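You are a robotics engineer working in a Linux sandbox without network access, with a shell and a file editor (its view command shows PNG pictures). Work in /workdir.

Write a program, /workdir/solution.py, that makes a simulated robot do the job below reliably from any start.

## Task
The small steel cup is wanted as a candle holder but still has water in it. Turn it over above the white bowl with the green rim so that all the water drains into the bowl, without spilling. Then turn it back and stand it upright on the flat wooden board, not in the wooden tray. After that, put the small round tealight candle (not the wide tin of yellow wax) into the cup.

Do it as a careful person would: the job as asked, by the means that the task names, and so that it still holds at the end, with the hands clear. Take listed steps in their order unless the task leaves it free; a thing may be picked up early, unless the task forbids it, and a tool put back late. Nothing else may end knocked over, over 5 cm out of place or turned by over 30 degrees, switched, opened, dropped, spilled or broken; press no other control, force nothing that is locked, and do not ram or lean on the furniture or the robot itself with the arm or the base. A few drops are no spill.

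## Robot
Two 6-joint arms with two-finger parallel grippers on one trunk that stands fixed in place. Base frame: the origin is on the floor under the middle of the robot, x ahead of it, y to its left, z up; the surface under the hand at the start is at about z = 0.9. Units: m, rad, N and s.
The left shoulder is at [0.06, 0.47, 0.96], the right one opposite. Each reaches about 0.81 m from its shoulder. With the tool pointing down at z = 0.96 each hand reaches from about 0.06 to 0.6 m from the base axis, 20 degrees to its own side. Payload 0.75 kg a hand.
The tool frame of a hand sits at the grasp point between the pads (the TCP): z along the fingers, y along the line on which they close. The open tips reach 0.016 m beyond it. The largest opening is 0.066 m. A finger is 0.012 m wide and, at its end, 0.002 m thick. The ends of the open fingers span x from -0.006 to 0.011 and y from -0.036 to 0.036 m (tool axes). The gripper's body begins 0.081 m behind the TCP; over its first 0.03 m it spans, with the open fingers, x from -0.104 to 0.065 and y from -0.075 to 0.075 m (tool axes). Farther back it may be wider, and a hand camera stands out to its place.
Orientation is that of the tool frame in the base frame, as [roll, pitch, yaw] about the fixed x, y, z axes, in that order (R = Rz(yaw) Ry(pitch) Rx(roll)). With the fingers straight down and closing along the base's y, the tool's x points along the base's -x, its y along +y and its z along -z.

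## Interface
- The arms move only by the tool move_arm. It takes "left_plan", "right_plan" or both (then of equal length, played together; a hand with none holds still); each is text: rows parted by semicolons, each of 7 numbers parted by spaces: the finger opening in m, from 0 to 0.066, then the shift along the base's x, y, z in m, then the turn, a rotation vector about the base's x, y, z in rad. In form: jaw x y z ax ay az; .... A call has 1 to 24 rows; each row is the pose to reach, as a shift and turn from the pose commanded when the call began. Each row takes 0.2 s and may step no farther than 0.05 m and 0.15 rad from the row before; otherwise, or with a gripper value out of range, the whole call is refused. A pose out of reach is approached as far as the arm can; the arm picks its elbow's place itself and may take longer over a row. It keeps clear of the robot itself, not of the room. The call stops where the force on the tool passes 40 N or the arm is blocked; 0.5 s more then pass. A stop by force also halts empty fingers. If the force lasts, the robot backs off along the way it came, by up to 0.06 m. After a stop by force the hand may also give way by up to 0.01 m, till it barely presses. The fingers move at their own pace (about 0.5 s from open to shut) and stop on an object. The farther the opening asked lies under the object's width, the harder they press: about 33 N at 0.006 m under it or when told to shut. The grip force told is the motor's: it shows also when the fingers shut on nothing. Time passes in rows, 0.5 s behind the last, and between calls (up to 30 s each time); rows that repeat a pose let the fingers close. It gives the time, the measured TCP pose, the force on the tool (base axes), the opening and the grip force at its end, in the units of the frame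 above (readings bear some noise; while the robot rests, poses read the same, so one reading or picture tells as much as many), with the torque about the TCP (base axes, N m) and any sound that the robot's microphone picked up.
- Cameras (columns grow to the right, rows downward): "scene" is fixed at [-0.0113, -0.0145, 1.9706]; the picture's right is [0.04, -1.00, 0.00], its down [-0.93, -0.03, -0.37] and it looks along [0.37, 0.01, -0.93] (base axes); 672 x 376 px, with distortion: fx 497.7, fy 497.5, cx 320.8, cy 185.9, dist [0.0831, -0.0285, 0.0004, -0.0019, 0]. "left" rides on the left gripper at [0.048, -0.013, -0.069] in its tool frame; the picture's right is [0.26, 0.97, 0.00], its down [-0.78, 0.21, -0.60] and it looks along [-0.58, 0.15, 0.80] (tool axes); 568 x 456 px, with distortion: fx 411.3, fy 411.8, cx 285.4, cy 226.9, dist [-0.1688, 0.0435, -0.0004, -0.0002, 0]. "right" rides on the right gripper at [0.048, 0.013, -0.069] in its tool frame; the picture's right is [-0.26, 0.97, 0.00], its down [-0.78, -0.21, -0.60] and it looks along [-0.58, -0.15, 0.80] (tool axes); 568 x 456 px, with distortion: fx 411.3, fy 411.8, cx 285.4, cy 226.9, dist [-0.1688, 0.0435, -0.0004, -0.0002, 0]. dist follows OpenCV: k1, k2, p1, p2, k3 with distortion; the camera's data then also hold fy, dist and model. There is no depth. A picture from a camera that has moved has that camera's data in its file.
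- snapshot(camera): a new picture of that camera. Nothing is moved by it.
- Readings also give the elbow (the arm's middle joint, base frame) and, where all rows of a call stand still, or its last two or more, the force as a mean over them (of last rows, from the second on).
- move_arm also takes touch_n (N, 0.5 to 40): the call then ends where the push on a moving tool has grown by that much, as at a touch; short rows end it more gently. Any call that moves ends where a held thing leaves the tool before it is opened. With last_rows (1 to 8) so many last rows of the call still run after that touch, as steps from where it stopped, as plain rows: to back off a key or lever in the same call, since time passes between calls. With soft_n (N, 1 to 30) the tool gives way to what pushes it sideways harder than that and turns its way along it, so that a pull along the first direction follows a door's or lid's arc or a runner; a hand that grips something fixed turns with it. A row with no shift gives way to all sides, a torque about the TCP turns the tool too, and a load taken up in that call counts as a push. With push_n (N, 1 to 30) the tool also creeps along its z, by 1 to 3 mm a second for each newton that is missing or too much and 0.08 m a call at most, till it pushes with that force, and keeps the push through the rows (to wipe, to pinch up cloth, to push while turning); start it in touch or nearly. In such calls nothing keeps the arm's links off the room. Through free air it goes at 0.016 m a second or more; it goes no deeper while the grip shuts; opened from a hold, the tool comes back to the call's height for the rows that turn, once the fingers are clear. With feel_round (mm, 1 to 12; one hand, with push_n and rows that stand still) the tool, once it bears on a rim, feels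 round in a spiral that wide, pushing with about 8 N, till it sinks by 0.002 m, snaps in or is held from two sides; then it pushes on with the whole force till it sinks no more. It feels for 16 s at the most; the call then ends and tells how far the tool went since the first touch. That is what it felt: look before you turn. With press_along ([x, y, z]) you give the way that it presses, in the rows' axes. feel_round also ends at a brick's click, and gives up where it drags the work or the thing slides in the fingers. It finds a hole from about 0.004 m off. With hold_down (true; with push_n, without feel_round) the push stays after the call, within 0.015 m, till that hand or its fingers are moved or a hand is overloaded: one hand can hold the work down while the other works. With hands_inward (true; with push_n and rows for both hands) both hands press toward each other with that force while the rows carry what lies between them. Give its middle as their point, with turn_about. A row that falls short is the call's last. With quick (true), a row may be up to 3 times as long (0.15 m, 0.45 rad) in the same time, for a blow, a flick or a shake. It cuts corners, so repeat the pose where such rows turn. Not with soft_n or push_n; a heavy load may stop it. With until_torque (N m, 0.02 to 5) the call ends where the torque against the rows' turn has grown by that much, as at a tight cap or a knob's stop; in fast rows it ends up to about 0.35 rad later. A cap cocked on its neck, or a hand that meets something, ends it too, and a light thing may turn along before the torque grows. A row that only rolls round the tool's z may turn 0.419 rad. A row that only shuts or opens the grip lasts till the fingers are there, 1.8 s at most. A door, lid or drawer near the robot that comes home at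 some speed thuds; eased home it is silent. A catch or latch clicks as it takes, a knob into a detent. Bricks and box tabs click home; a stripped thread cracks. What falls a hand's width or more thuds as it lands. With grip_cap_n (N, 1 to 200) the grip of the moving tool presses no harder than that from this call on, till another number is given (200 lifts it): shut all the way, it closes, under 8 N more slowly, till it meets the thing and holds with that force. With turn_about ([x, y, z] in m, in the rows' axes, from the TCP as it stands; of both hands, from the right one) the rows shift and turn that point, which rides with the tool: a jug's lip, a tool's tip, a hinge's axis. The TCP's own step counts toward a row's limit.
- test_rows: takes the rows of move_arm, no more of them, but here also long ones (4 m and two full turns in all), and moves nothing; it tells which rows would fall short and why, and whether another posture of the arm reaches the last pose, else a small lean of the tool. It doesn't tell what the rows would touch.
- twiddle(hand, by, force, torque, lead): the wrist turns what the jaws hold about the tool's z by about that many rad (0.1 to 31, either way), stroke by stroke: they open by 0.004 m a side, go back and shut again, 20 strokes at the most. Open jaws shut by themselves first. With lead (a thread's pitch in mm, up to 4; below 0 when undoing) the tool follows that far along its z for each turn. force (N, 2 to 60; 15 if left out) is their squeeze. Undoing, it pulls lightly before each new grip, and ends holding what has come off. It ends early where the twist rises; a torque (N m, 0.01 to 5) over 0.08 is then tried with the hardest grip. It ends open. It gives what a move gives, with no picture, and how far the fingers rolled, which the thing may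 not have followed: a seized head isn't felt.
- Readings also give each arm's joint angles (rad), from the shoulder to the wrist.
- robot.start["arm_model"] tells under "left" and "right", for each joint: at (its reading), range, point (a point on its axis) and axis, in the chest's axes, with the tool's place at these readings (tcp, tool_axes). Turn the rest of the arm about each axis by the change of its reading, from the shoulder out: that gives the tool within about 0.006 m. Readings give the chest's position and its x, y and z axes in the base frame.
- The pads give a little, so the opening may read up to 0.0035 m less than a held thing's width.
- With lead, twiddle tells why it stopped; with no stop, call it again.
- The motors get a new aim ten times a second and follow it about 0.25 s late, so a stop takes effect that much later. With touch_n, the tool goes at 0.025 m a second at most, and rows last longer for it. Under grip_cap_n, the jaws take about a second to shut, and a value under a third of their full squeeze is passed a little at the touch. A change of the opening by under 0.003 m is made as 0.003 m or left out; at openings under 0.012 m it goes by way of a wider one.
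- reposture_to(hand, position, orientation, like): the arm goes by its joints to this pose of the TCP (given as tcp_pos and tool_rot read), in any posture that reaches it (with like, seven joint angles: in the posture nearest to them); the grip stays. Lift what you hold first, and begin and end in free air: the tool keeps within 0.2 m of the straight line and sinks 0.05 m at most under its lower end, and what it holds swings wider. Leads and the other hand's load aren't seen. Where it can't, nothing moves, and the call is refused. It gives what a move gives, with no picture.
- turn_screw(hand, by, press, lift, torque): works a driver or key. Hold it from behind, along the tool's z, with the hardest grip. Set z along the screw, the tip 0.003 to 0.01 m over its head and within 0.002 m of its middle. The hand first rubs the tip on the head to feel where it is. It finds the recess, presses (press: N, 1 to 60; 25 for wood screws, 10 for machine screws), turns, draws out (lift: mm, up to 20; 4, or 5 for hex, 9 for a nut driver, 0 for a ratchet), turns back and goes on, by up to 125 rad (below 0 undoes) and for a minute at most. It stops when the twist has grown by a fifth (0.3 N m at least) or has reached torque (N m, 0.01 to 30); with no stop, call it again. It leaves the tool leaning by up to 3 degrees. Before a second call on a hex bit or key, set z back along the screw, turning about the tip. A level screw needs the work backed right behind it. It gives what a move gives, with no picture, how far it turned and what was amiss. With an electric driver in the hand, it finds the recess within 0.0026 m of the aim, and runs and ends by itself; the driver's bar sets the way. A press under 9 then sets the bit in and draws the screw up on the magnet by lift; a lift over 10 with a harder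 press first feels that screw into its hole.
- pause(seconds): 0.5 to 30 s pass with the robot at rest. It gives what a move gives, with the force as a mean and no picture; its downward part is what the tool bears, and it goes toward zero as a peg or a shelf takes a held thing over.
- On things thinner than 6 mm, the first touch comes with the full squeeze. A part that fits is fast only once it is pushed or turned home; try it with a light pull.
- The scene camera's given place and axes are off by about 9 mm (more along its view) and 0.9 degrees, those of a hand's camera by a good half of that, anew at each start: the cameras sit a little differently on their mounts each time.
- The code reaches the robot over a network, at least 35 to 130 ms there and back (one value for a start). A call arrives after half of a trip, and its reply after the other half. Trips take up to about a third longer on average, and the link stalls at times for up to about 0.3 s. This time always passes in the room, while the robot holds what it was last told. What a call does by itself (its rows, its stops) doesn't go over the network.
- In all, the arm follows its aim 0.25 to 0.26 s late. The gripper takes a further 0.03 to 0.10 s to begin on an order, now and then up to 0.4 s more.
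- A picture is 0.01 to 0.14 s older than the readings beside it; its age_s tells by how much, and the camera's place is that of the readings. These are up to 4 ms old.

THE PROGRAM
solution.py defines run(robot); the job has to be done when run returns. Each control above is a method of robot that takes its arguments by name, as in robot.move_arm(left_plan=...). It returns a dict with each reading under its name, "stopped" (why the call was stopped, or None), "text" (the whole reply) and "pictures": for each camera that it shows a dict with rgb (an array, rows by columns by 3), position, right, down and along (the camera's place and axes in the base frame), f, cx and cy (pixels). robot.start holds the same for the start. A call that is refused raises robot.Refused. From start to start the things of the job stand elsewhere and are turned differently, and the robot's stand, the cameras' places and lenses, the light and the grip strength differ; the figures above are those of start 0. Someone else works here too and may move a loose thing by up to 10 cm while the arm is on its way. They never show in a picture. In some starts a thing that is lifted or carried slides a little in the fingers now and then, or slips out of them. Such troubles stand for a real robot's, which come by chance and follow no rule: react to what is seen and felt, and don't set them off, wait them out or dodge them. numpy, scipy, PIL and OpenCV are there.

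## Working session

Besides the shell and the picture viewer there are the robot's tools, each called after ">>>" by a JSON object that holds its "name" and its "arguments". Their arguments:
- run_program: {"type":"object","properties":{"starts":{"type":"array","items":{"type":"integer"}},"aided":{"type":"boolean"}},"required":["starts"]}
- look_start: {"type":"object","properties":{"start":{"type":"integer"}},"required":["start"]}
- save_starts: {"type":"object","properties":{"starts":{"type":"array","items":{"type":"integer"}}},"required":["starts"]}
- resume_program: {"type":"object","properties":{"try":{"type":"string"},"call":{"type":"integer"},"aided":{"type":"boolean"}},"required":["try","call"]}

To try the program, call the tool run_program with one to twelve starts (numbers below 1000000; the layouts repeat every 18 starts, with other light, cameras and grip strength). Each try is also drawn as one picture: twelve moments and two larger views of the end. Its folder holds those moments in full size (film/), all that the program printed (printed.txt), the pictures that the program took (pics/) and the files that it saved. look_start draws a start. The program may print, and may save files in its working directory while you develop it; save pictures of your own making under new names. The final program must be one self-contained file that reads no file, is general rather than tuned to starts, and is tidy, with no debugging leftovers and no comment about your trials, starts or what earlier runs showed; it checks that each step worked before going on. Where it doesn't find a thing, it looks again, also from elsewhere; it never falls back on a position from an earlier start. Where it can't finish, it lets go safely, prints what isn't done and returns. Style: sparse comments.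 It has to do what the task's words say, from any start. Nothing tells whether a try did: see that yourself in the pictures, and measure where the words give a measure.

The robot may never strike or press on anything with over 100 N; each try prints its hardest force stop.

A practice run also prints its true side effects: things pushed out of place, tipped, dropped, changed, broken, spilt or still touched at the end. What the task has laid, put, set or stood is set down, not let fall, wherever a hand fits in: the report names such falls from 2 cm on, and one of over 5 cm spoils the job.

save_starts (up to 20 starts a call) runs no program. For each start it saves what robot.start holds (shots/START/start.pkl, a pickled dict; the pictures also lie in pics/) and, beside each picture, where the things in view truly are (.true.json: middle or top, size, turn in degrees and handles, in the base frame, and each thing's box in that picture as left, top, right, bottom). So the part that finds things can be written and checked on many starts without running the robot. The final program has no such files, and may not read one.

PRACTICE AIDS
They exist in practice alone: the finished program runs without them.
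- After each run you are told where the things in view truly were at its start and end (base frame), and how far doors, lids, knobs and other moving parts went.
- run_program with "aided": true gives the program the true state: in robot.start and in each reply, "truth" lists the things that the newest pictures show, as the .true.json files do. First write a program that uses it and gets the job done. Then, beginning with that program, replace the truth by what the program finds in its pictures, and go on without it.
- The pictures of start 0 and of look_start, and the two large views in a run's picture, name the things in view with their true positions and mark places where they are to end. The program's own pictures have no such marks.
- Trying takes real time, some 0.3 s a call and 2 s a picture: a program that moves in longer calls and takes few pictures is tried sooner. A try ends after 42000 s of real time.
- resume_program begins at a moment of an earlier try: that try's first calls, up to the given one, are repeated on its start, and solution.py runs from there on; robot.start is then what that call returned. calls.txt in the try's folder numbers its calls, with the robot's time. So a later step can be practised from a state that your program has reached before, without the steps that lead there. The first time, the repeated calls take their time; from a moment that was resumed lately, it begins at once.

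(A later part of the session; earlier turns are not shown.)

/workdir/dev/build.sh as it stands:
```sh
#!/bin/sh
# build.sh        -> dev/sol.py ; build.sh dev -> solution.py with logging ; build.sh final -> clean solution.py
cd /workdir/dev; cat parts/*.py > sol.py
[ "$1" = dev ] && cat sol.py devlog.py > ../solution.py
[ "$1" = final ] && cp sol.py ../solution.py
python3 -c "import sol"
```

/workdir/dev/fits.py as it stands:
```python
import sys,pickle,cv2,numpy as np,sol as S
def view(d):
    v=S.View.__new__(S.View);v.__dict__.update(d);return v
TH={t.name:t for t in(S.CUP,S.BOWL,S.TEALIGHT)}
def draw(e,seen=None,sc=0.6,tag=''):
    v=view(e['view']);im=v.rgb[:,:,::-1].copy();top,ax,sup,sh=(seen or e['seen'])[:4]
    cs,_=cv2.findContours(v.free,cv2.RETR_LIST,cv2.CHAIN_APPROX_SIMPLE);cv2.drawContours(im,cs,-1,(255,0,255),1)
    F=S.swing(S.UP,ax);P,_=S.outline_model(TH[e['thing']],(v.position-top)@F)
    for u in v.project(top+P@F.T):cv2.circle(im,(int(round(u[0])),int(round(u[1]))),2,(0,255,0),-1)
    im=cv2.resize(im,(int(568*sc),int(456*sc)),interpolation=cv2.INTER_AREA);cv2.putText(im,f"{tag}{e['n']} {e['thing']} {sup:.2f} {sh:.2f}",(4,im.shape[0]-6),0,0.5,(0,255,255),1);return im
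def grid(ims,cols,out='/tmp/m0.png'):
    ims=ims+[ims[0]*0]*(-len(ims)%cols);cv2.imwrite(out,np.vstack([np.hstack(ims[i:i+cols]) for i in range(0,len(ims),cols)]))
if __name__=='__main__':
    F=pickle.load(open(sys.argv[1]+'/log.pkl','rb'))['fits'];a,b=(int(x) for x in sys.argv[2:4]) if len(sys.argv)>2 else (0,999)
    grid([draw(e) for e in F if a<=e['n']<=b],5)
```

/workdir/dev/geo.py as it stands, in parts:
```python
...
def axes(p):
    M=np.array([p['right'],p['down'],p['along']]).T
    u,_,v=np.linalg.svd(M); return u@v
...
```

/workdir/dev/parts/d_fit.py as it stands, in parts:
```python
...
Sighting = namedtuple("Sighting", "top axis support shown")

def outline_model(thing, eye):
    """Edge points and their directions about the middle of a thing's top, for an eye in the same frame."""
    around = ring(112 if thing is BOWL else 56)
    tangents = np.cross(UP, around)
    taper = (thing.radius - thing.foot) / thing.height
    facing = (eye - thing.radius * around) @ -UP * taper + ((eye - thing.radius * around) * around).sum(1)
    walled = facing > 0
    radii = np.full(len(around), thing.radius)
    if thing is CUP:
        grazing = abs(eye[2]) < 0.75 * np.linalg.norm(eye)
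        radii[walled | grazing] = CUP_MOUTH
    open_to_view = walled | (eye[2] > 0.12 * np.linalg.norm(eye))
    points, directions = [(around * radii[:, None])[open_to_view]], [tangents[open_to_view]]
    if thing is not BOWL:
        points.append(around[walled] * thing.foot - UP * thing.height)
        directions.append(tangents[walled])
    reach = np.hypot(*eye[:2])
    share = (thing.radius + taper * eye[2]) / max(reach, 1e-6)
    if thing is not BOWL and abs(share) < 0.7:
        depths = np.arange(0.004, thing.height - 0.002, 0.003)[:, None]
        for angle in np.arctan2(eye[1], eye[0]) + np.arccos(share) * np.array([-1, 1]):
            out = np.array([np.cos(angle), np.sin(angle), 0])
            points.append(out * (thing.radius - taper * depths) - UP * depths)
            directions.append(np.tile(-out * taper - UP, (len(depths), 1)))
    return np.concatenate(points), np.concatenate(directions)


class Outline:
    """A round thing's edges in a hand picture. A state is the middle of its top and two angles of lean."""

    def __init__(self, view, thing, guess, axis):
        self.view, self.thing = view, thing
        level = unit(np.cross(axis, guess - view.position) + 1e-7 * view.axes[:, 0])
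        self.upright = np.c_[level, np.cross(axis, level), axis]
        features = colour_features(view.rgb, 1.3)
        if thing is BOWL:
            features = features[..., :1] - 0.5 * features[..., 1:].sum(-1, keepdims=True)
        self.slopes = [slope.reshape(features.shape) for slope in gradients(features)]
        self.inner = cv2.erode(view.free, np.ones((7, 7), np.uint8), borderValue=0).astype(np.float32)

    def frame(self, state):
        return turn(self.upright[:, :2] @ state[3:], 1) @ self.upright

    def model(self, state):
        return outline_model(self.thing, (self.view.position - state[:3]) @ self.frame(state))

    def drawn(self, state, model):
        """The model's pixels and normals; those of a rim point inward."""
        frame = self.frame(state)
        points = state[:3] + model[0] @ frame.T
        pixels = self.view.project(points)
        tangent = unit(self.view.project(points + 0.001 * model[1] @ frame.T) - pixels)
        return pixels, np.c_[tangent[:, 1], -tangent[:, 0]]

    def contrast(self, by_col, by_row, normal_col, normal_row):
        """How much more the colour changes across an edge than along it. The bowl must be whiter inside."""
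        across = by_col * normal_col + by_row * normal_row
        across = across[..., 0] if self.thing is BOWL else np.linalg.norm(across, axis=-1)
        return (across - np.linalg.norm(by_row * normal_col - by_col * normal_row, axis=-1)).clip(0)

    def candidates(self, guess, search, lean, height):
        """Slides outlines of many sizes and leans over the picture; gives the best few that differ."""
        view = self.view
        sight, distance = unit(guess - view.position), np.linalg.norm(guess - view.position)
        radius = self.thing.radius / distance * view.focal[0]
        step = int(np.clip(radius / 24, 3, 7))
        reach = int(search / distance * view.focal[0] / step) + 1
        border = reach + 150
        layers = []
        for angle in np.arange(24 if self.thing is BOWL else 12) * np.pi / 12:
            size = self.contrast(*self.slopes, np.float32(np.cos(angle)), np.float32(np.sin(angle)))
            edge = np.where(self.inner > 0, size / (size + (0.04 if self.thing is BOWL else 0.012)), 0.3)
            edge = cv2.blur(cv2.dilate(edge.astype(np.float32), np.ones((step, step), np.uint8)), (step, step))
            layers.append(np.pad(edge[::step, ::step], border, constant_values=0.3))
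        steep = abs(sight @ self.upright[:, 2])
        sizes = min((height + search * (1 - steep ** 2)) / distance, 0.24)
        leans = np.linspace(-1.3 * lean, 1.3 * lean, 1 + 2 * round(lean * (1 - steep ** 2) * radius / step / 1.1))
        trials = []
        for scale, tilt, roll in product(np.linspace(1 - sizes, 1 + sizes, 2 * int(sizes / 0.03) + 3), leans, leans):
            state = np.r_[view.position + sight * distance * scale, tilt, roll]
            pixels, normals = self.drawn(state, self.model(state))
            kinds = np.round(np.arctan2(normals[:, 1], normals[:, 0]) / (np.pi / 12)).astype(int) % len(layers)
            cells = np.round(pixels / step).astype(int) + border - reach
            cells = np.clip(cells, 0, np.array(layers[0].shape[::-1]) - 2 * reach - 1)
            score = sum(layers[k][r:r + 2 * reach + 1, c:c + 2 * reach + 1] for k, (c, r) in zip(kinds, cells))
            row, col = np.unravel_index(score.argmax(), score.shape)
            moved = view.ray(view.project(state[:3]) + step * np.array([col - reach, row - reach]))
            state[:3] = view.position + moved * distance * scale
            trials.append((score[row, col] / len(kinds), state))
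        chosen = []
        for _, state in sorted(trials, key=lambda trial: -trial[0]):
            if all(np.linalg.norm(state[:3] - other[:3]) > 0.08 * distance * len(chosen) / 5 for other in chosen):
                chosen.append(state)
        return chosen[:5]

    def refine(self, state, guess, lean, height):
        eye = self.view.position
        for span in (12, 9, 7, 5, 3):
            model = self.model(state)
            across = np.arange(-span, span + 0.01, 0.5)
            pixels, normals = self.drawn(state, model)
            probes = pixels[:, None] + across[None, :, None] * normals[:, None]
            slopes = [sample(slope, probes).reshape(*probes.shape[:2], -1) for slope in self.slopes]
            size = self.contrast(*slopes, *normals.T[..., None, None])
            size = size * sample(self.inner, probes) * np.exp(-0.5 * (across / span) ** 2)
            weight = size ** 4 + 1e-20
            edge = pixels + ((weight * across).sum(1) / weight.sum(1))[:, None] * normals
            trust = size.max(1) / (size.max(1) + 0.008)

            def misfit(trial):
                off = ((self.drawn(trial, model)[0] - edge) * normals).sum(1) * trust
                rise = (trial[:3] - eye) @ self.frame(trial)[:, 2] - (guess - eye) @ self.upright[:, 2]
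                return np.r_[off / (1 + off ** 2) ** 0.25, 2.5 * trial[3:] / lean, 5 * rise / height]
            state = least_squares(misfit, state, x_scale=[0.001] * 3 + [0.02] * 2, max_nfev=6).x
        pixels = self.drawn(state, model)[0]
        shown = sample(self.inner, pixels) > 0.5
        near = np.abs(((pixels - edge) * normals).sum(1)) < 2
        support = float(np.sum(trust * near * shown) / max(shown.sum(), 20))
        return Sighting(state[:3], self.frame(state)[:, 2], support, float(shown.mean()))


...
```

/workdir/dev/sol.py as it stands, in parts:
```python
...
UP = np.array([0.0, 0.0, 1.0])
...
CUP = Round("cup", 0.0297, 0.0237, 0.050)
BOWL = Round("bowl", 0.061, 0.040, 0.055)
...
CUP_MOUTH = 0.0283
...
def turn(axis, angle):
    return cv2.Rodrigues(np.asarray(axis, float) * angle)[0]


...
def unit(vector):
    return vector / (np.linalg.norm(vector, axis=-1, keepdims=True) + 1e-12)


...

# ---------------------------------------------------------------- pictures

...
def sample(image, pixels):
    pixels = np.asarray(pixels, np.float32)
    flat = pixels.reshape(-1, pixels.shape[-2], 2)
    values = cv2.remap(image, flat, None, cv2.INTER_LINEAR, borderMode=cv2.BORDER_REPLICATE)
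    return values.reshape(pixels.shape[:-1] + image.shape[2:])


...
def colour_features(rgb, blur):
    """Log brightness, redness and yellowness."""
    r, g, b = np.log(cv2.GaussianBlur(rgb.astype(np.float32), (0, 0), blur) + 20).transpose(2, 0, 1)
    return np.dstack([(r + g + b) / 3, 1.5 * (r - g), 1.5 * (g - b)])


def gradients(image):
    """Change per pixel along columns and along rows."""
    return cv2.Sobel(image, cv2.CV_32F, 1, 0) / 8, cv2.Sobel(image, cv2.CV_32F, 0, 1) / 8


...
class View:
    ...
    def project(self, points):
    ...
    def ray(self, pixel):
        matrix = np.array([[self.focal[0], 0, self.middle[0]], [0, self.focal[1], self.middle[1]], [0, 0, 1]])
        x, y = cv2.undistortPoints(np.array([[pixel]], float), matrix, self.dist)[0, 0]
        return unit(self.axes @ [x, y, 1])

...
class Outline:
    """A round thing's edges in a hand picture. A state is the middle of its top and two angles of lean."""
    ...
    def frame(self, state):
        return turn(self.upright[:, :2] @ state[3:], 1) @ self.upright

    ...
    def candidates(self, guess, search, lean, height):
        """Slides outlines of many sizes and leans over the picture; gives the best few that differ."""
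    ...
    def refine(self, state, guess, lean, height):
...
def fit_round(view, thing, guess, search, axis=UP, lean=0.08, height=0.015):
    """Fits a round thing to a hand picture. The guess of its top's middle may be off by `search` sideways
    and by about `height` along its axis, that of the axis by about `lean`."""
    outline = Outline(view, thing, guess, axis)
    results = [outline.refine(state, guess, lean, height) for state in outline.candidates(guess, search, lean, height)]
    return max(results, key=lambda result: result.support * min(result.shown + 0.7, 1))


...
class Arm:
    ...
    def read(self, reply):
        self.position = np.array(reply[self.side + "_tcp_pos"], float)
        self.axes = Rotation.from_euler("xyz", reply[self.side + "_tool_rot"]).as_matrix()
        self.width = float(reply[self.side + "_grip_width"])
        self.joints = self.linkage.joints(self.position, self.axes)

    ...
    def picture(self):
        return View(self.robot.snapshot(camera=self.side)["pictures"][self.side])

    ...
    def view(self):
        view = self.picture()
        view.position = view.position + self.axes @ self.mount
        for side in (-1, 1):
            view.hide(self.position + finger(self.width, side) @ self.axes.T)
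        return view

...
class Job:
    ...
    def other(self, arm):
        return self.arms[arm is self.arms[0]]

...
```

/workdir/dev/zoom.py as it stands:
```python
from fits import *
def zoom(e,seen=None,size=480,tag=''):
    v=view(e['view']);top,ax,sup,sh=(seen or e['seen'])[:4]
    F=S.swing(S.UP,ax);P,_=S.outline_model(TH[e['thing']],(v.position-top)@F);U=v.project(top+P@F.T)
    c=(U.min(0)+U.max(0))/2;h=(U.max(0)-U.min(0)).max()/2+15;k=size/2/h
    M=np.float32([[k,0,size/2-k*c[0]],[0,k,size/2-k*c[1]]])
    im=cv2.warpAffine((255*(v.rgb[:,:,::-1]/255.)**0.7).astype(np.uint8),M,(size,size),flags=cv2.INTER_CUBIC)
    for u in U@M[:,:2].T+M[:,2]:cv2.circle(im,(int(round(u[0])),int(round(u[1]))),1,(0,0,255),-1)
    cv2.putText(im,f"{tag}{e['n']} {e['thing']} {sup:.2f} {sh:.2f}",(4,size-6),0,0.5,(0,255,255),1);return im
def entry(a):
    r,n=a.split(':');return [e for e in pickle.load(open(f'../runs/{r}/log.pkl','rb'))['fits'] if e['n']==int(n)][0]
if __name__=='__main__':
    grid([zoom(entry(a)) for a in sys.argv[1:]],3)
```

View /tmp/m0.png

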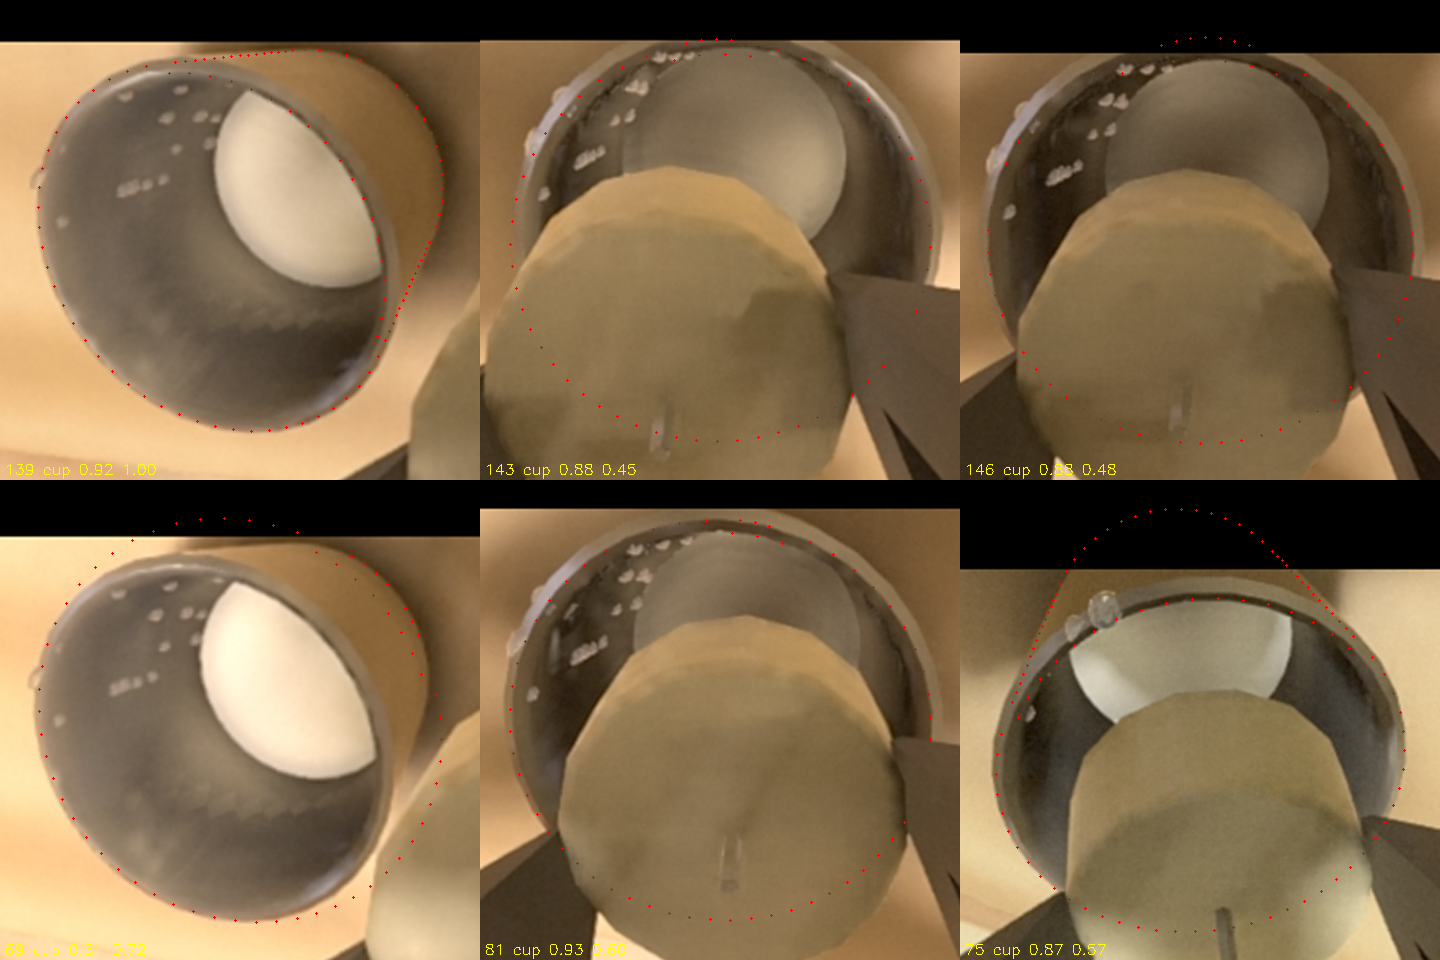

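```bash
cd /workdir/dev; python3 - <<'E'
from fits import *
from zoom import entry
grid([draw(entry('013_start3:%d'%n),None,0.88) for n in (11,14,18,21,35,38)],3)
E
sed -n 12,22p ../runs/013_start3/calls.txt; ls ../runs/013_start3/film
```

```text
12 21.1 s move_arm
13 22.0 s move_arm
14 22.0 s snapshot
15 24.5 s move_arm
16 25.9 s move_arm
17 28.2 s move_arm
18 28.2 s snapshot
19 32.0 s move_arm
20 35.8 s move_arm
21 35.8 s snapshot
22 36.9 s snapshot
00_0s.png
01_15s.png
02_36s.png
03_61s.png
04_81s.png
05_88s.png
06_104s.png
07_120s.png
08_149s.png
09_166s.png
10_185s.png
11_220s.png
```

View /tmp/m0.png

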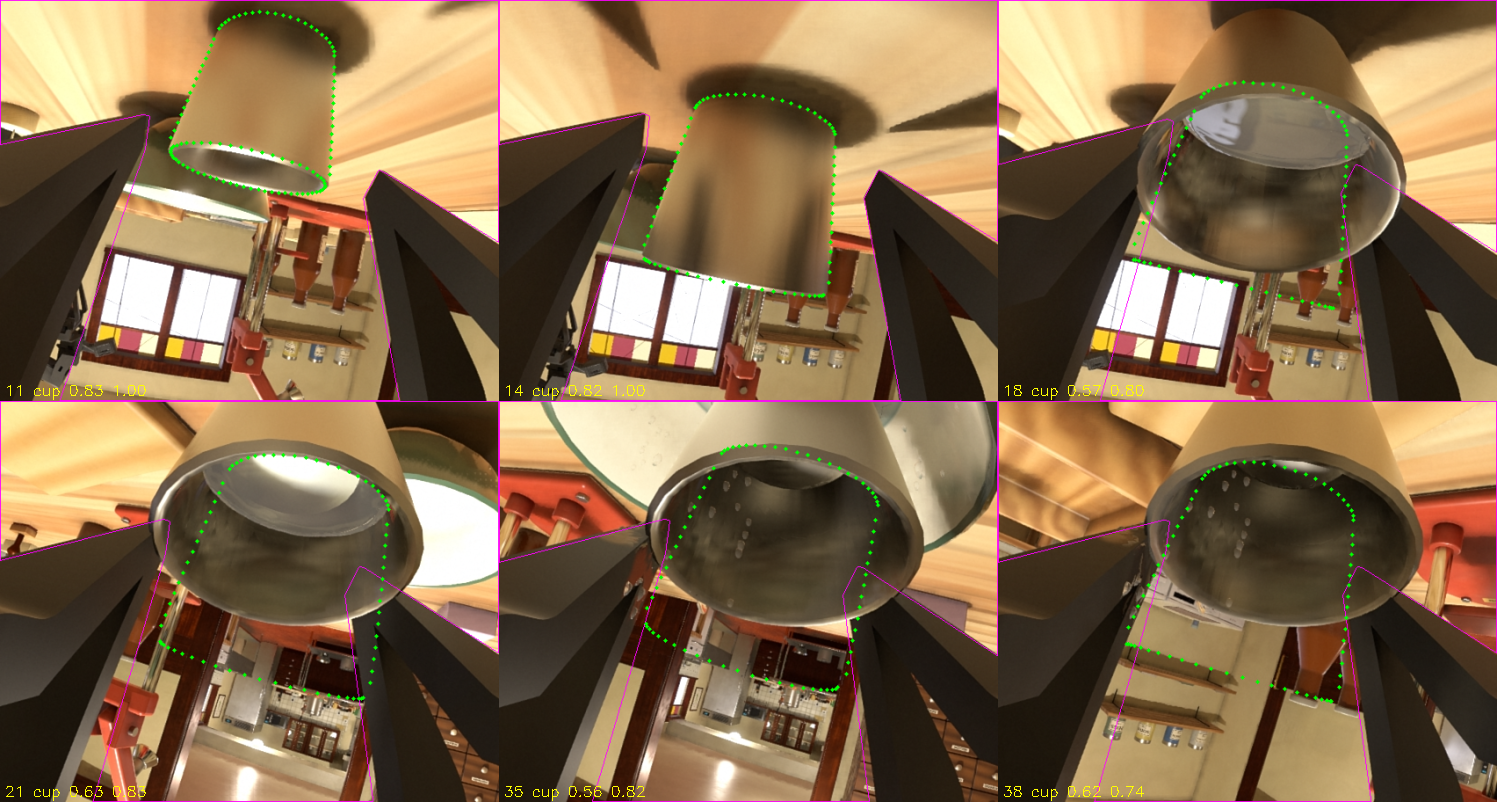

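```bash
cd /workdir/dev; cat > t_wide.py <<'E'
from zoom import *
import json,time
np.set_printoptions(precision=1,suppress=True)
M=np.array([0.048,-0.013,-0.069])
ims=[]
for n in (14,18,21,35,38):
    e=entry('013_start3:%d'%n);v=view(e['view'])
    C=np.array([[0.26,0.97,0],[-0.78,0.21,-0.6],[-0.58,0.15,0.8]]).T
    A=S.Rotation.from_matrix(v.axes@np.linalg.inv(C)).as_matrix();P=v.position-A@(M+np.array([3.7,-4.4,-1.5])/1000)
    v.free[:]=1
    best=None;t=time.time()
    for lean in (0,0.25,0.5,0.75):
      for dz in (0,0.012):
        s=S.fit_round(v,S.CUP,e['guess']-dz*e['axis'],0.025,S.turn(A[:,1],-lean)@e['axis'],lean=0.12)
        if best is None or s.support>best.support:best=s
    ax=best.axis@A
    print(n,'top',(best.top-P)@A*1000,'axis',ax.round(2)*100,'pitch',np.degrees(np.arctan2(-ax[2],-ax[0])).round(),best.support,time.time()-t)
    ims.append(draw(e,best,0.88))
grid(ims,3)
E
python3 t_wide.py
```

```text
14 top [-33.5  -0.1   5.2] axis [-70.  -1. -71.] pitch 45.0 0.8443512317726586 4.637898683547974
18 top [ 6.2 -1.7 -8.7] axis [-22.  -1. -97.] pitch 77.0 0.9079676865516257 4.6402342319488525
21 top [14.1 -1.1 -3. ] axis [-41.  -5. -91.] pitch 66.0 0.8999257720950801 4.607208251953125
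35 top [15.3 -0.6 -3.7] axis [-36.  -2. -93.] pitch 69.0 0.7530489106521302 4.6109654903411865
38 top [13.9 -0.6 -3.8] axis [-42.  -1. -91.] pitch 65.0 0.8159128891633175 4.367979526519775
```

View /tmp/m0.png

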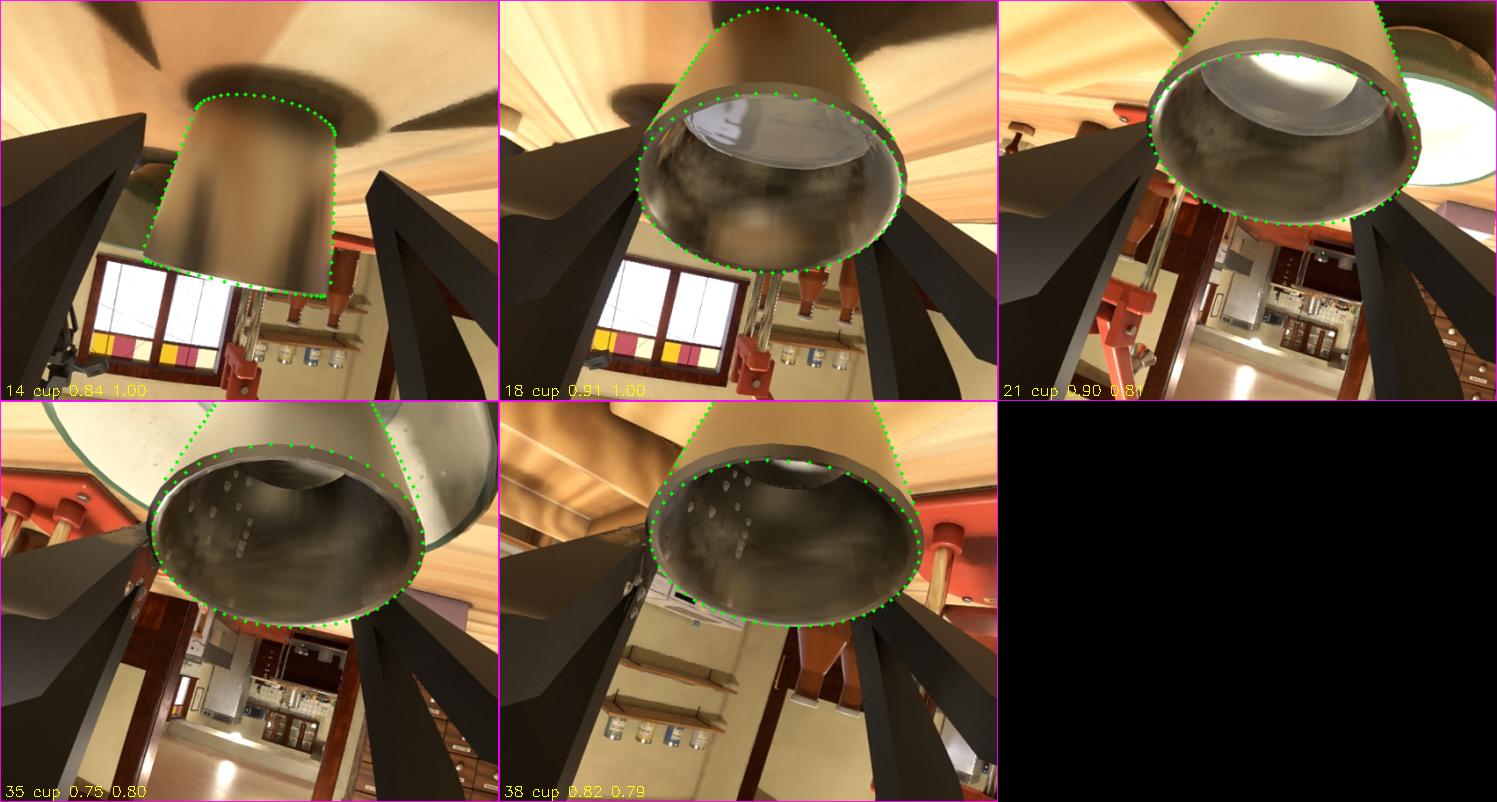

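```bash
cd /workdir/runs; for r in 005_* 006_* 007_* 008_* 009_*; do echo == $r; grep -hE "PICK|grip \(0,|check_hold|STOPPED|HEARD" $r/log.txt 2>/dev/null | cut -c1-150 | head -24; done; grep -h "fit cup" 006_start3/log.txt 007_start3/log.txt 008_start3/log.txt | cut -c1-170 | head -30
```

```text
== 005_start0
== 005_start4
== 006_start3
[6 3s] PICK left cup pitch 45 slew -60
[19 26s] grip (0, 200) w 50.4 at [451.7 255.  920.8]
[20 28s] check_hold TROUBLE the cup is not in the fingers
[62 95s] PICK left cup pitch 45 slew 15
== 007_start3
[6 3s] PICK left cup pitch 45 slew -60
[25 32s] grip (0, 200) w 50.8 at [452.3 254.4 922.2]
[27 33s] check_hold top [-24.9   4.   -2.4] axis [-38.3  -1.5 -42.6] w 50.8
[41 53s] check_hold top [-40.3   6.8   9.1] axis [-38.3  -1.5 -42.6] w 50.4
[50 80s] check_hold top [-61.1   1.7  24.3] axis [-38.3  -1.5 -42.6] w 49.7
[53 86s] check_hold top [-76.5  -0.2  41.2] axis [-38.3  -1.5 -42.6] w 49.7
[67 106s] PICK right cup pitch 68 slew 60
[78 126s] PICK right cup pitch 68 slew 60
== 008_start11
[6 3s] PICK left cup pitch 50 slew 30
[24 28s] grip (0, 200) w 49.9 at [367.5 161.2 929.9]
[26 30s] check_hold top [-10.9  -0.6 -14.6] pitch 50 w 49.9
[28 35s] check_hold top [-12.4   0.1 -13.2] pitch 50 w 49.9
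[42 63s] check_hold top [-12.3  -0.  -12.9] pitch 50 w 49.7
[45 70s] check_hold top [-11.5   0.  -14.1] pitch 50 w 49.7
[59 89s] PICK right tealight pitch 72 slew 0
[70 107s] grip (0, 12) w 37.0 at [313.9  44.5 925.4]
[72 109s] check_hold top [-0.3 -2.   5.9] pitch 73 w 37.0
[74 113s] check_hold top [ 0.3 -1.4  4.2] pitch 73 w 37.0
[80 122s] check_hold top [ 2.7 -1.2  5.5] pitch 73 w 36.5
[86 131s] check_hold top [ 1.9 -1.  12.3] pitch 73 w 36.4
== 008_start3
[6 3s] PICK left cup pitch 45 slew -60
[20 26s] grip (0, 200) w 50.0 at [450.5 257.9 919.9]
[22 28s] check_hold top [-14.2  -1.2 -11.4] pitch 45 w 50.0
[25 35s] check_hold top [-15.   -0.2 -10.6] pitch 45 w 50.0
[32 52s] check_hold top [-14.6  -1.7 -11.9] pitch 45 w 50.0
[38 66s] check_hold top [-16.6  -0.  -11.6] pitch 45 w 49.3
[54 97s] check_hold top [-21.4  -0.  -16.7] pitch 45 w 47.6
[57 104s] check_hold top [-21.  -1. -17.] pitch 45 w 47.6
[71 122s] PICK right tealight pitch 80 slew 0
[84 141s] grip (0, 12) w 36.7 at [281.7  28.  931.9]
[86 142s] check_hold top [3.7 1.1 9.1] pitch 80 w 36.7
[88 146s] check_hold top [4.  0.9 9.4] pitch 80 w 36.7
[94 154s] STOPPED stopped in row 11 (right hand): the held thing left the tool; the commanded pose is now the measured one clock: 154.1
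[94 154s] HEARD heard: thud
== 009_start11
[10 17s] fit cup [454. 262. 932.] off [ -2.3  22.4 -18.3] axis [-0.6 -2.2] sup 0.89 shown 0.85 true [0.467, 0.26, 0.925] tilt 0
[12 18s] fit cup [451. 256. 934.] off [-2.5 -6.5  2.3] axis [-1.9 -4.3] sup 0.87 shown 1.00 true [0.467, 0.26, 0.925] tilt 0
[14 20s] fit cup [452. 256. 935.] off [1.2 0.5 0.5] axis [-2.2 -2.6] sup 0.87 shown 1.00 true [0.467, 0.26, 0.925] tilt 0
[16 22s] fit cup [451. 256. 939.] off [-1.3 -0.8  4. ] axis [-1.3  1.2] sup 0.88 shown 1.00 true [0.467, 0.26, 0.925] tilt 0
[65 100s] fit cup [558. 283. 978.] off [45.9  7.  27.6] axis [2.8 4. ] sup 0.57 shown 1.00 
[68 103s] fit cup [590. 289. 982.] off [31.6  6.2  4. ] axis [0.3 1.6] sup 0.61 shown 1.00 
[70 104s] fit cup [617. 284. 982.] off [27.8 -5.   0.5] axis [3.9 1.6] sup 0.56 shown 1.00 
[72 106s] fit cup [650. 288. 978.] off [32.6  3.9 -4.3] axis [-1.  3.] sup 0.57 shown 1.00 
[74 108s] fit cup [671. 291. 974.] off [21.3  2.7 -4. ] axis [3.8 0.8] sup 0.61 shown 1.00 
[10 17s] fit cup [454. 262. 931.] off [ -1.6  22.1 -18.7] axis [-0.1 -2.3] sup 0.90 shown 0.85 true [0.467, 0.26, 0.925] tilt 0
[12 18s] fit cup [452. 256. 934.] off [-2.9 -6.   2.8] axis [-2.  -4.3] sup 0.85 shown 1.00 true [0.467, 0.26, 0.925] tilt 0
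[15 21s] fit cup [453. 257. 934.] off [1.3 1.  0.1] axis [-2.2 -2.3] sup 0.87 shown 1.00 true [0.467, 0.26, 0.925] tilt 0
[18 24s] fit cup [450. 255. 939.] off [-2.8 -2.   4.4] axis [-3.7  2. ] sup 0.89 shown 1.00 true [0.467, 0.26, 0.925] tilt 0
[27 33s] fit cup [454. 237. 965.] off [  5.7 -17.4   2.4] axis [-2.7  0.8] sup 0.79 shown 0.88 true [0.461, 0.259, 0.951] tilt 1
[41 53s] fit cup [ 471.  120. 1059.] off [ 15.7 -11.5   0.8] axis [ 0.2 -1.5] sup 0.80 shown 0.96 true [0.441, 0.147, 1.036] tilt 10
[50 80s] fit cup [ 471.  138. 1032.] off [ 20.2 -16.7   1.2] axis [ 0.1 -2.2] sup 0.77 shown 1.00 true [0.415, 0.173, 1.005] tilt 10
[53 86s] fit cup [ 407. -160. 1035.] off [  9.3 -20.5  -4.3] axis [ 0.3 -4.8] sup 0.78 shown 1.00 true [0.368, -0.08, 1.018] tilt 10
[62 98s] fit cup [ 431. -175.  980.] off [ 27.9 -33.7  10. ] axis [ 2.1 -1. ] sup 0.58 shown 1.00 true [0.34, 0.01, 0.926] tilt 83
[72 117s] fit cup [330.  30. 952.] off [-1.9 36.   1.9] axis [-1.7  0.1] sup 0.58 shown 1.00 true [0.34, 0.01, 0.926] tilt 83
[83 137s] fit cup [329.  32. 951.] off [-2.7 37.8  0.8] axis [-1.2 -0.2] sup 0.58 shown 1.00 true [0.34, 0.01, 0.926] tilt 83
[10 16s] fit cup [454. 264. 933.] off [ -2.1  24.3 -17.5] axis [-0.6 -2.9] sup 0.89 shown 0.65 true [0.467, 0.26, 0.925] tilt 0
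[14 19s] fit cup [451. 260. 935.] off [-2.6 -4.3  2.1] axis [-2.1 -4.7] sup 0.83 shown 1.00 true [0.467, 0.26, 0.925] tilt 0
[16 22s] fit cup [450. 257. 937.] off [-1. -3.  2.] axis [-1.7 -1.4] sup 0.83 shown 1.00 true [0.467, 0.26, 0.925] tilt 0
[22 28s] fit cup [446. 253. 957.] off [-1.2 -2.   1.2] axis [-1.8 -3.2] sup 0.92 shown 0.64 true [0.458, 0.256, 0.945] tilt 1
[25 35s] fit cup [ 332.   82. 1057.] off [ 1.5 -0.2  0. ] axis [ 0.3 -0.3] sup 0.90 shown 0.61 true [0.336, 0.089, 1.032] tilt 7
[32 52s] fit cup [ 425.  201. 1058.] off [-1.8 -0.6  0.7] axis [-2.2 -0.3] sup 0.90 shown 0.62 true [0.43, 0.208, 1.034] tilt 7
[38 66s] fit cup [ 425.  202. 1063.] off [2.2 0.6 1.2] axis [0.3 0. ] sup 0.92 shown 0.62 true [0.428, 0.209, 1.039] tilt 7
[54 97s] fit cup [ 458.  156. 1033.] off [-0.1  0.1  7. ] axis [-0.1  0.1] sup 0.94 shown 0.55 true [0.462, 0.166, 1.008] tilt 7
[57 104s] fit cup [ 405. -126. 1047.] off [-1.  -0.1 -0. ] axis [-0.7 -1.3] sup 0.88 shown 0.57 true [0.413, -0.12, 1.026] tilt 7
[67 115s] fit cup [ 415. -142.  967.] off [ 3.3  1.  -1.8] axis [-5.3 -4.2] sup 0.88 shown 0.81 true [0.423, -0.137, 0.945] tilt 0
```

```bash
cd /workdir/dev; cat > t_c.py <<'E'
from zoom import *
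np.set_printoptions(precision=1,suppress=True)
e=entry(sys.argv[1]);v=view(e['view']);th=TH[e['thing']]
kw=dict(lean=0.08,height=0.015);kw.update(e['kw'])
o=S.Outline(v,th,e['guess'],e['axis']);ims=[]
print(e['guess']*1000,e['search'],np.degrees(e['axis']))
for st in o.candidates(e['guess'],e['search'],kw['lean'],kw['height']):
    r=o.refine(st.copy(),e['guess'],kw['lean'],kw['height'])
    print(st[:3]*1000,np.degrees(st[3:]),'->',r.top*1000,np.degrees(r.axis[:2]),round(r.support,2),round(r.shown,2))
    ims+=[draw(e,(st[:3],o.frame(st)[:,2],0,0),0.55),draw(e,r,0.55)]
grid(ims[::2]+ims[1::2],len(ims)//2)
E
python3 t_c.py 013_start3:69
```

```text
[ 400.4 -128.7  970. ] 0.04 [ 0.   0.  57.3]
[ 412.  -126.7  947.6] [-6. -6.] -> [ 405.2 -123.5  959. ] [1.9 2. ] 0.76 0.9
[ 409.9 -125.8  951.9] [-6. -6.] -> [ 405.2 -123.5  959.1] [1.9 1.9] 0.76 0.9
[ 392.  -118.4  974.7] [-6. -6.] -> [ 392.1 -116.1  976.8] [-6.6  3. ] 0.81 0.72
[ 404.7 -124.5  960.1] [-6. -6.] -> [ 407.1 -124.1  955.9] [-4.9  1.5] 0.73 0.93
[ 385.3 -116.2  987.5] [-6. -6.] -> [ 391.5 -116.1  977.3] [-7.2  2.8] 0.79 0.7
```

View /tmp/m0.png

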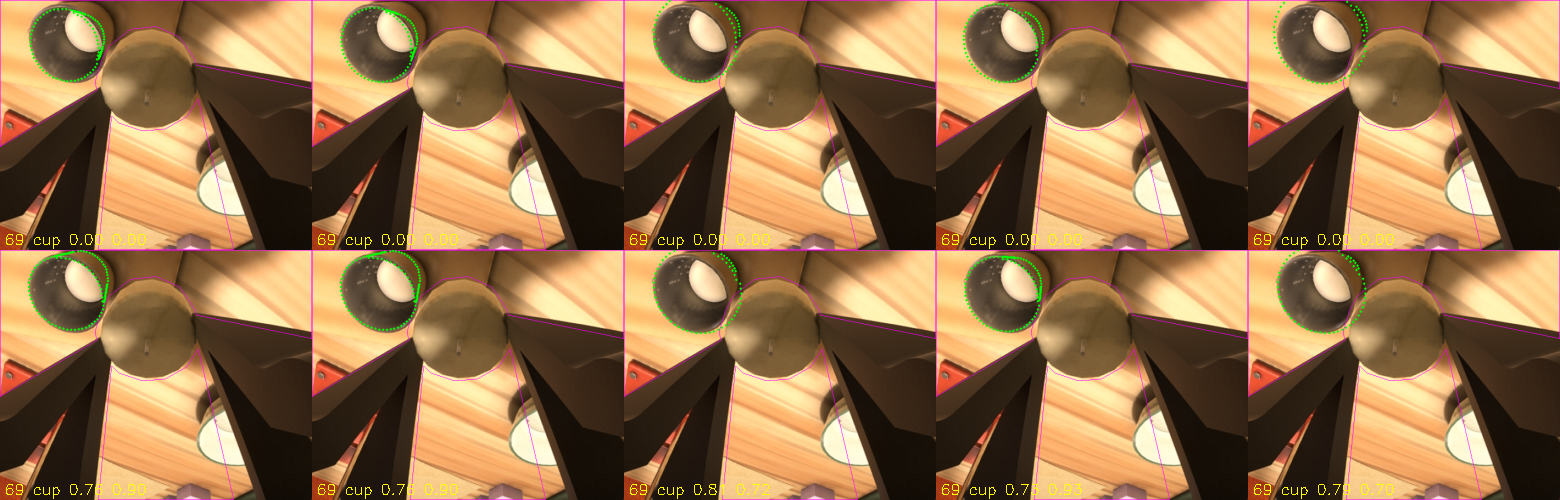

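```bash
cd /workdir/dev; cp parts/d_fit.py d_fit_old2.txt; python3 - <<'E'
s=open('parts/d_fit.py').read()
s=s.replace('''def outline_model(thing, eye):
    """Edge points and their directions about the middle of a thing's top, for an eye in the same frame."""
''','''def outline_model(thing, eye, both=False):
    """Edge points and their directions about the middle of a thing's top, for an eye in the same frame.

    Of the two edges of the cup's rim it has the one that mostly shows better, or `both`."""
''')
s=s.replace('''    if thing is not BOWL:
        points.append(around[walled] * thing.foot - UP * thing.height)
''','''    if both:
        points.append(around * (thing.radius + CUP_MOUTH - radii)[:, None])
        directions.append(tangents)
    if thing is not BOWL:
        points.append(around[walled] * thing.foot - UP * thing.height)
''')
a=s.index('class Outline:');b=s.index('# ------',a)
s=s[:a]+'''class Outline:
    """A round thing's edges in a hand picture. A state is the middle of its top and two angles of lean.

    The guess of the top's middle may be off by about `height` along the axis, that of the axis by about `lean`."""

    def __init__(self, view, thing, guess, axis, lean, height):
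        self.view, self.thing, self.guess, self.lean, self.height = view, thing, guess, lean, height
        level = unit(np.cross(axis, guess - view.position) + 1e-7 * view.axes[:, 0])
        self.upright = np.c_[level, np.cross(axis, level), axis]
        features = colour_features(view.rgb, 1.3)
        if thing is BOWL:
            features = features[..., :1] - 0.5 * features[..., 1:].sum(-1, keepdims=True)
        self.slopes = [slope.reshape(features.shape) for slope in gradients(features)]
        self.inner = cv2.erode(view.free, np.ones((7, 7), np.uint8), borderValue=0).astype(np.float32)

    def frame(self, state):
        return turn(self.upright[:, :2] @ state[3:], 1) @ self.upright

    def model(self, state, both=False):
        return outline_model(self.thing, (self.view.position - state[:3]) @ self.frame(state), both)

    def drawn(self, state, model):
        """The model's pixels and normals; those of a rim point inward."""
        frame = self.frame(state)
        points = state[:3] + model[0] @ frame.T
        pixels = self.view.project(points)
        tangent = unit(self.view.project(points + 0.001 * model[1] @ frame.T) - pixels)
        return pixels, np.c_[tangent[:, 1], -tangent[:, 0]]

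    def contrast(self, by_col, by_row, normal_col, normal_row):
        """How much more the colour changes across an edge than along it. The bowl must be whiter inside."""
        across = by_col * normal_col + by_row * normal_row
        across = across[..., 0] if self.thing is BOWL else np.linalg.norm(across, axis=-1)
        return (across - np.linalg.norm(by_row * normal_col - by_col * normal_row, axis=-1)).clip(0)

    def candidates(self, search):
        """Slides outlines of many sizes and leans over the picture; gives the best few that differ."""
        view = self.view
        sight, distance = unit(self.guess - view.position), np.linalg.norm(self.guess - view.position)
        radius = self.thing.radius / distance * view.focal[0]
        step = int(np.clip(radius / 24, 3, 7))
        reach = int(search / distance * view.focal[0] / step) + 1
        border = reach + 150
        layers = []
        for angle in np.arange(24 if self.thing is BOWL else 12) * np.pi / 12:
            size = self.contrast(*self.slopes, np.float32(np.cos(angle)), np.float32(np.sin(angle)))
            edge = np.where(self.inner > 0, size / (size + (0.04 if self.thing is BOWL else 0.012)), 0.3)
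            edge = cv2.blur(cv2.dilate(edge.astype(np.float32), np.ones((step, step), np.uint8)), (step, step))
            layers.append(np.pad(edge[::step, ::step], border, constant_values=0.3))
        slant = 1 - (sight @ self.upright[:, 2]) ** 2
        sizes = min((self.height + search * slant) / distance, 0.24)
        scales = 1 + sizes * spread(int(sizes / 0.03) + 1)
        leans = 1.3 * self.lean * spread(round(self.lean * max(slant, 0.5 * (self.thing is CUP)) * radius / step / 1.1))
        trials = []
        for scale, tilt, roll in product(scales, leans, leans[np.abs(leans) < 0.2]):
            state = np.r_[view.position + sight * distance * scale, tilt, roll]
            pixels, normals = self.drawn(state, self.model(state))
            kinds = np.round(np.arctan2(normals[:, 1], normals[:, 0]) / (np.pi / 12)).astype(int) % len(layers)
            cells = np.round(pixels / step).astype(int) + border - reach
            cells = np.clip(cells, 0, np.array(layers[0].shape[::-1]) - 2 * reach - 1)
            score = sum(layers[k][r:r + 2 * reach + 1, c:c + 2 * reach + 1] for k, (c, r) in zip(kinds, cells))
            row, col = np.unravel_index(score.argmax(), score.shape)
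            moved = view.ray(view.project(state[:3]) + step * np.array([col - reach, row - reach]))
            state[:3] = view.position + moved * distance * scale
            trials.append((score[row, col] / len(kinds), state))
        chosen = []
        for _, state in sorted(trials, key=lambda trial: -trial[0]):
            if all(np.linalg.norm(state[:3] - other[:3]) > 0.08 * distance * len(chosen) / 5 for other in chosen):
                chosen.append(state)
        return chosen[:5]

    def refine(self, state, spans, both=False):
        """Draws the outline to the edges within each span of pixels in turn. Gives the state, the share of
        the outline in sight that lies on edges, and the share in sight."""
        eye = self.view.position
        for span in spans:
            model = self.model(state, both)
            across = np.arange(-span, span + 0.01, 0.5)
            pixels, normals = self.drawn(state, model)
            probes = pixels[:, None] + across[None, :, None] * normals[:, None]
            slopes = [sample(slope, probes).reshape(*probes.shape[:2], -1) for slope in self.slopes]
            size = self.contrast(*slopes, *normals.T[..., None, None])
            size = size * sample(self.inner, probes) * np.exp(-0.5 * (across / span) ** 2)
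            weight = size ** 4 + 1e-20
            edge = pixels + ((weight * across).sum(1) / weight.sum(1))[:, None] * normals
            trust = size.max(1) / (size.max(1) + 0.008)

            def misfit(trial):
                off = ((self.drawn(trial, model)[0] - edge) * normals).sum(1) * trust
                rise = (trial[:3] - eye) @ self.frame(trial)[:, 2] - (self.guess - eye) @ self.upright[:, 2]
                return np.r_[off / (1 + off ** 2) ** 0.25, 2.5 * trial[3:] / self.lean, 5 * rise / self.height]
            state = least_squares(misfit, state, x_scale=[0.001] * 3 + [0.02] * 2, max_nfev=6).x
        pixels = self.drawn(state, model)[0]
        shown = sample(self.inner, pixels) > 0.5
        near = np.abs(((pixels - edge) * normals).sum(1)) < spans[-1] / 1.5
        return state, float(np.sum(trust * near * shown) / max(shown.sum(), 20)), float(shown.mean())


def spread(steps):
    return np.arange(-steps, steps + 1) / max(steps, 1)


def fit_round(view, thing, guess, search, axis=UP, lean=0.08, height=0.015):
    """Fits a round thing to a hand picture; its top may be up to `search` beside the guess."""
    outline = Outline(view, thing, guess, axis, lean, height)
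    fits = [outline.refine(state, (12, 9, 7, 5, 3)) for state in outline.candidates(search)]
    state, support, shown = max(fits, key=lambda fit: fit[1] * fit[2] ** 0.2)
    sight = np.r_[state[:3] - view.position, 0, 0]
    if thing is CUP and -unit(sight[:3]) @ axis > 0.7:
        # From above, taking one edge of the rim for the other would put the cup a twentieth off in distance.
        fits = [outline.refine(state + share * sight, (3, 2, 1.5), True) for share in 0.05 * spread(3)]
        state = max(fits, key=lambda fit: fit[1] * fit[2] ** 0.2)[0]
    return Sighting(state[:3], outline.frame(state)[:, 2], support, shown)


'''+s[b:]
open('parts/d_fit.py','w').write(s)
E
./build.sh; cat > t_ins.py <<'E'
from zoom import *
import re,time
np.set_printoptions(precision=1,suppress=True)
ims=[]
for run in sys.argv[1:]:
    log=open(f'../runs/{run}/log.txt').read();F=pickle.load(open(f'../runs/{run}/log.pkl','rb'))['fits']
    def true(n,name):
        m=re.search(r'\[%d \d+s\] fit %s .*true \[(.*)\]'%(n,name),log);return np.array([float(x) for x in m.group(1).split(',')]) if m else None
    for p,e in zip(F,F[1:]):
        if p['thing']=='tealight' and e['thing']=='cup' and e['n']==p['n']+1:
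            t=time.time();s=S.fit_round(view(e['view']),S.CUP,e['guess'],e['search'],e['axis'],**e['kw']);t=time.time()-t
            rel=true(e['n'],'cup')+[0,0,.025]-true(p['n'],'tealight')-[0,0,.005]
            print(run,e['n'],'old err',(e['seen'][0]-p['seen'][0]-rel)*1000,'new err',(s.top-p['seen'][0]-rel)*1000,np.degrees(s.axis[:2]),round(s.support,2),round(s.shown,2),round(t,2))
            ims.append(zoom(e,s,380))
grid(ims[:12],4)
E
python3 t_ins.py 013_start11 013_start3
```

```text
013_start11 67 old err [ 5.  -0.3 -1.9] new err [ 5.  -0.3 -1.9] [1.5 2.5] 0.89 0.74 0.41
013_start11 72 old err [ 1.4 -1.  -4. ] new err [ 1.4 -1.  -4. ] [-0.2  2.4] 0.93 0.3 0.26
013_start11 75 old err [ 1.9  1.1 -3.4] new err [ 1.9  1.1 -3.4] [0.1 4.3] 0.87 0.57 0.32
013_start3 69 old err [-11.2   8.3   0.4] new err [-11.2   8.3   0.4] [-6.6  3. ] 0.81 0.72 0.28
013_start3 75 old err [-0.9  3.7 -4.2] new err [-0.9  3.7 -4.2] [ 1.7 -0.5] 0.93 0.54 0.24
013_start3 81 old err [ 1.8  1.9 -8.7] new err [ 1.8  1.9 -8.7] [-0.6 -0.4] 0.93 0.6 0.27
013_start3 139 old err [-0.6  3.4 -9.3] new err [-0.6  3.4 -9.3] [ 2.9 -3.5] 0.92 1.0 0.29
013_start3 143 old err [ 2.5  3.3 -4.6] new err [ 2.5  3.3 -4.6] [0.4 0.4] 0.88 0.45 0.24
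013_start3 146 old err [ 2.3  2.9 -7.9] new err [ 2.3  2.9 -7.9] [2.7 0.8] 0.88 0.48 0.27Traceback (most recent call last):
  File "<stdin>", line 17, in <module>
ValueError: substring not found
```

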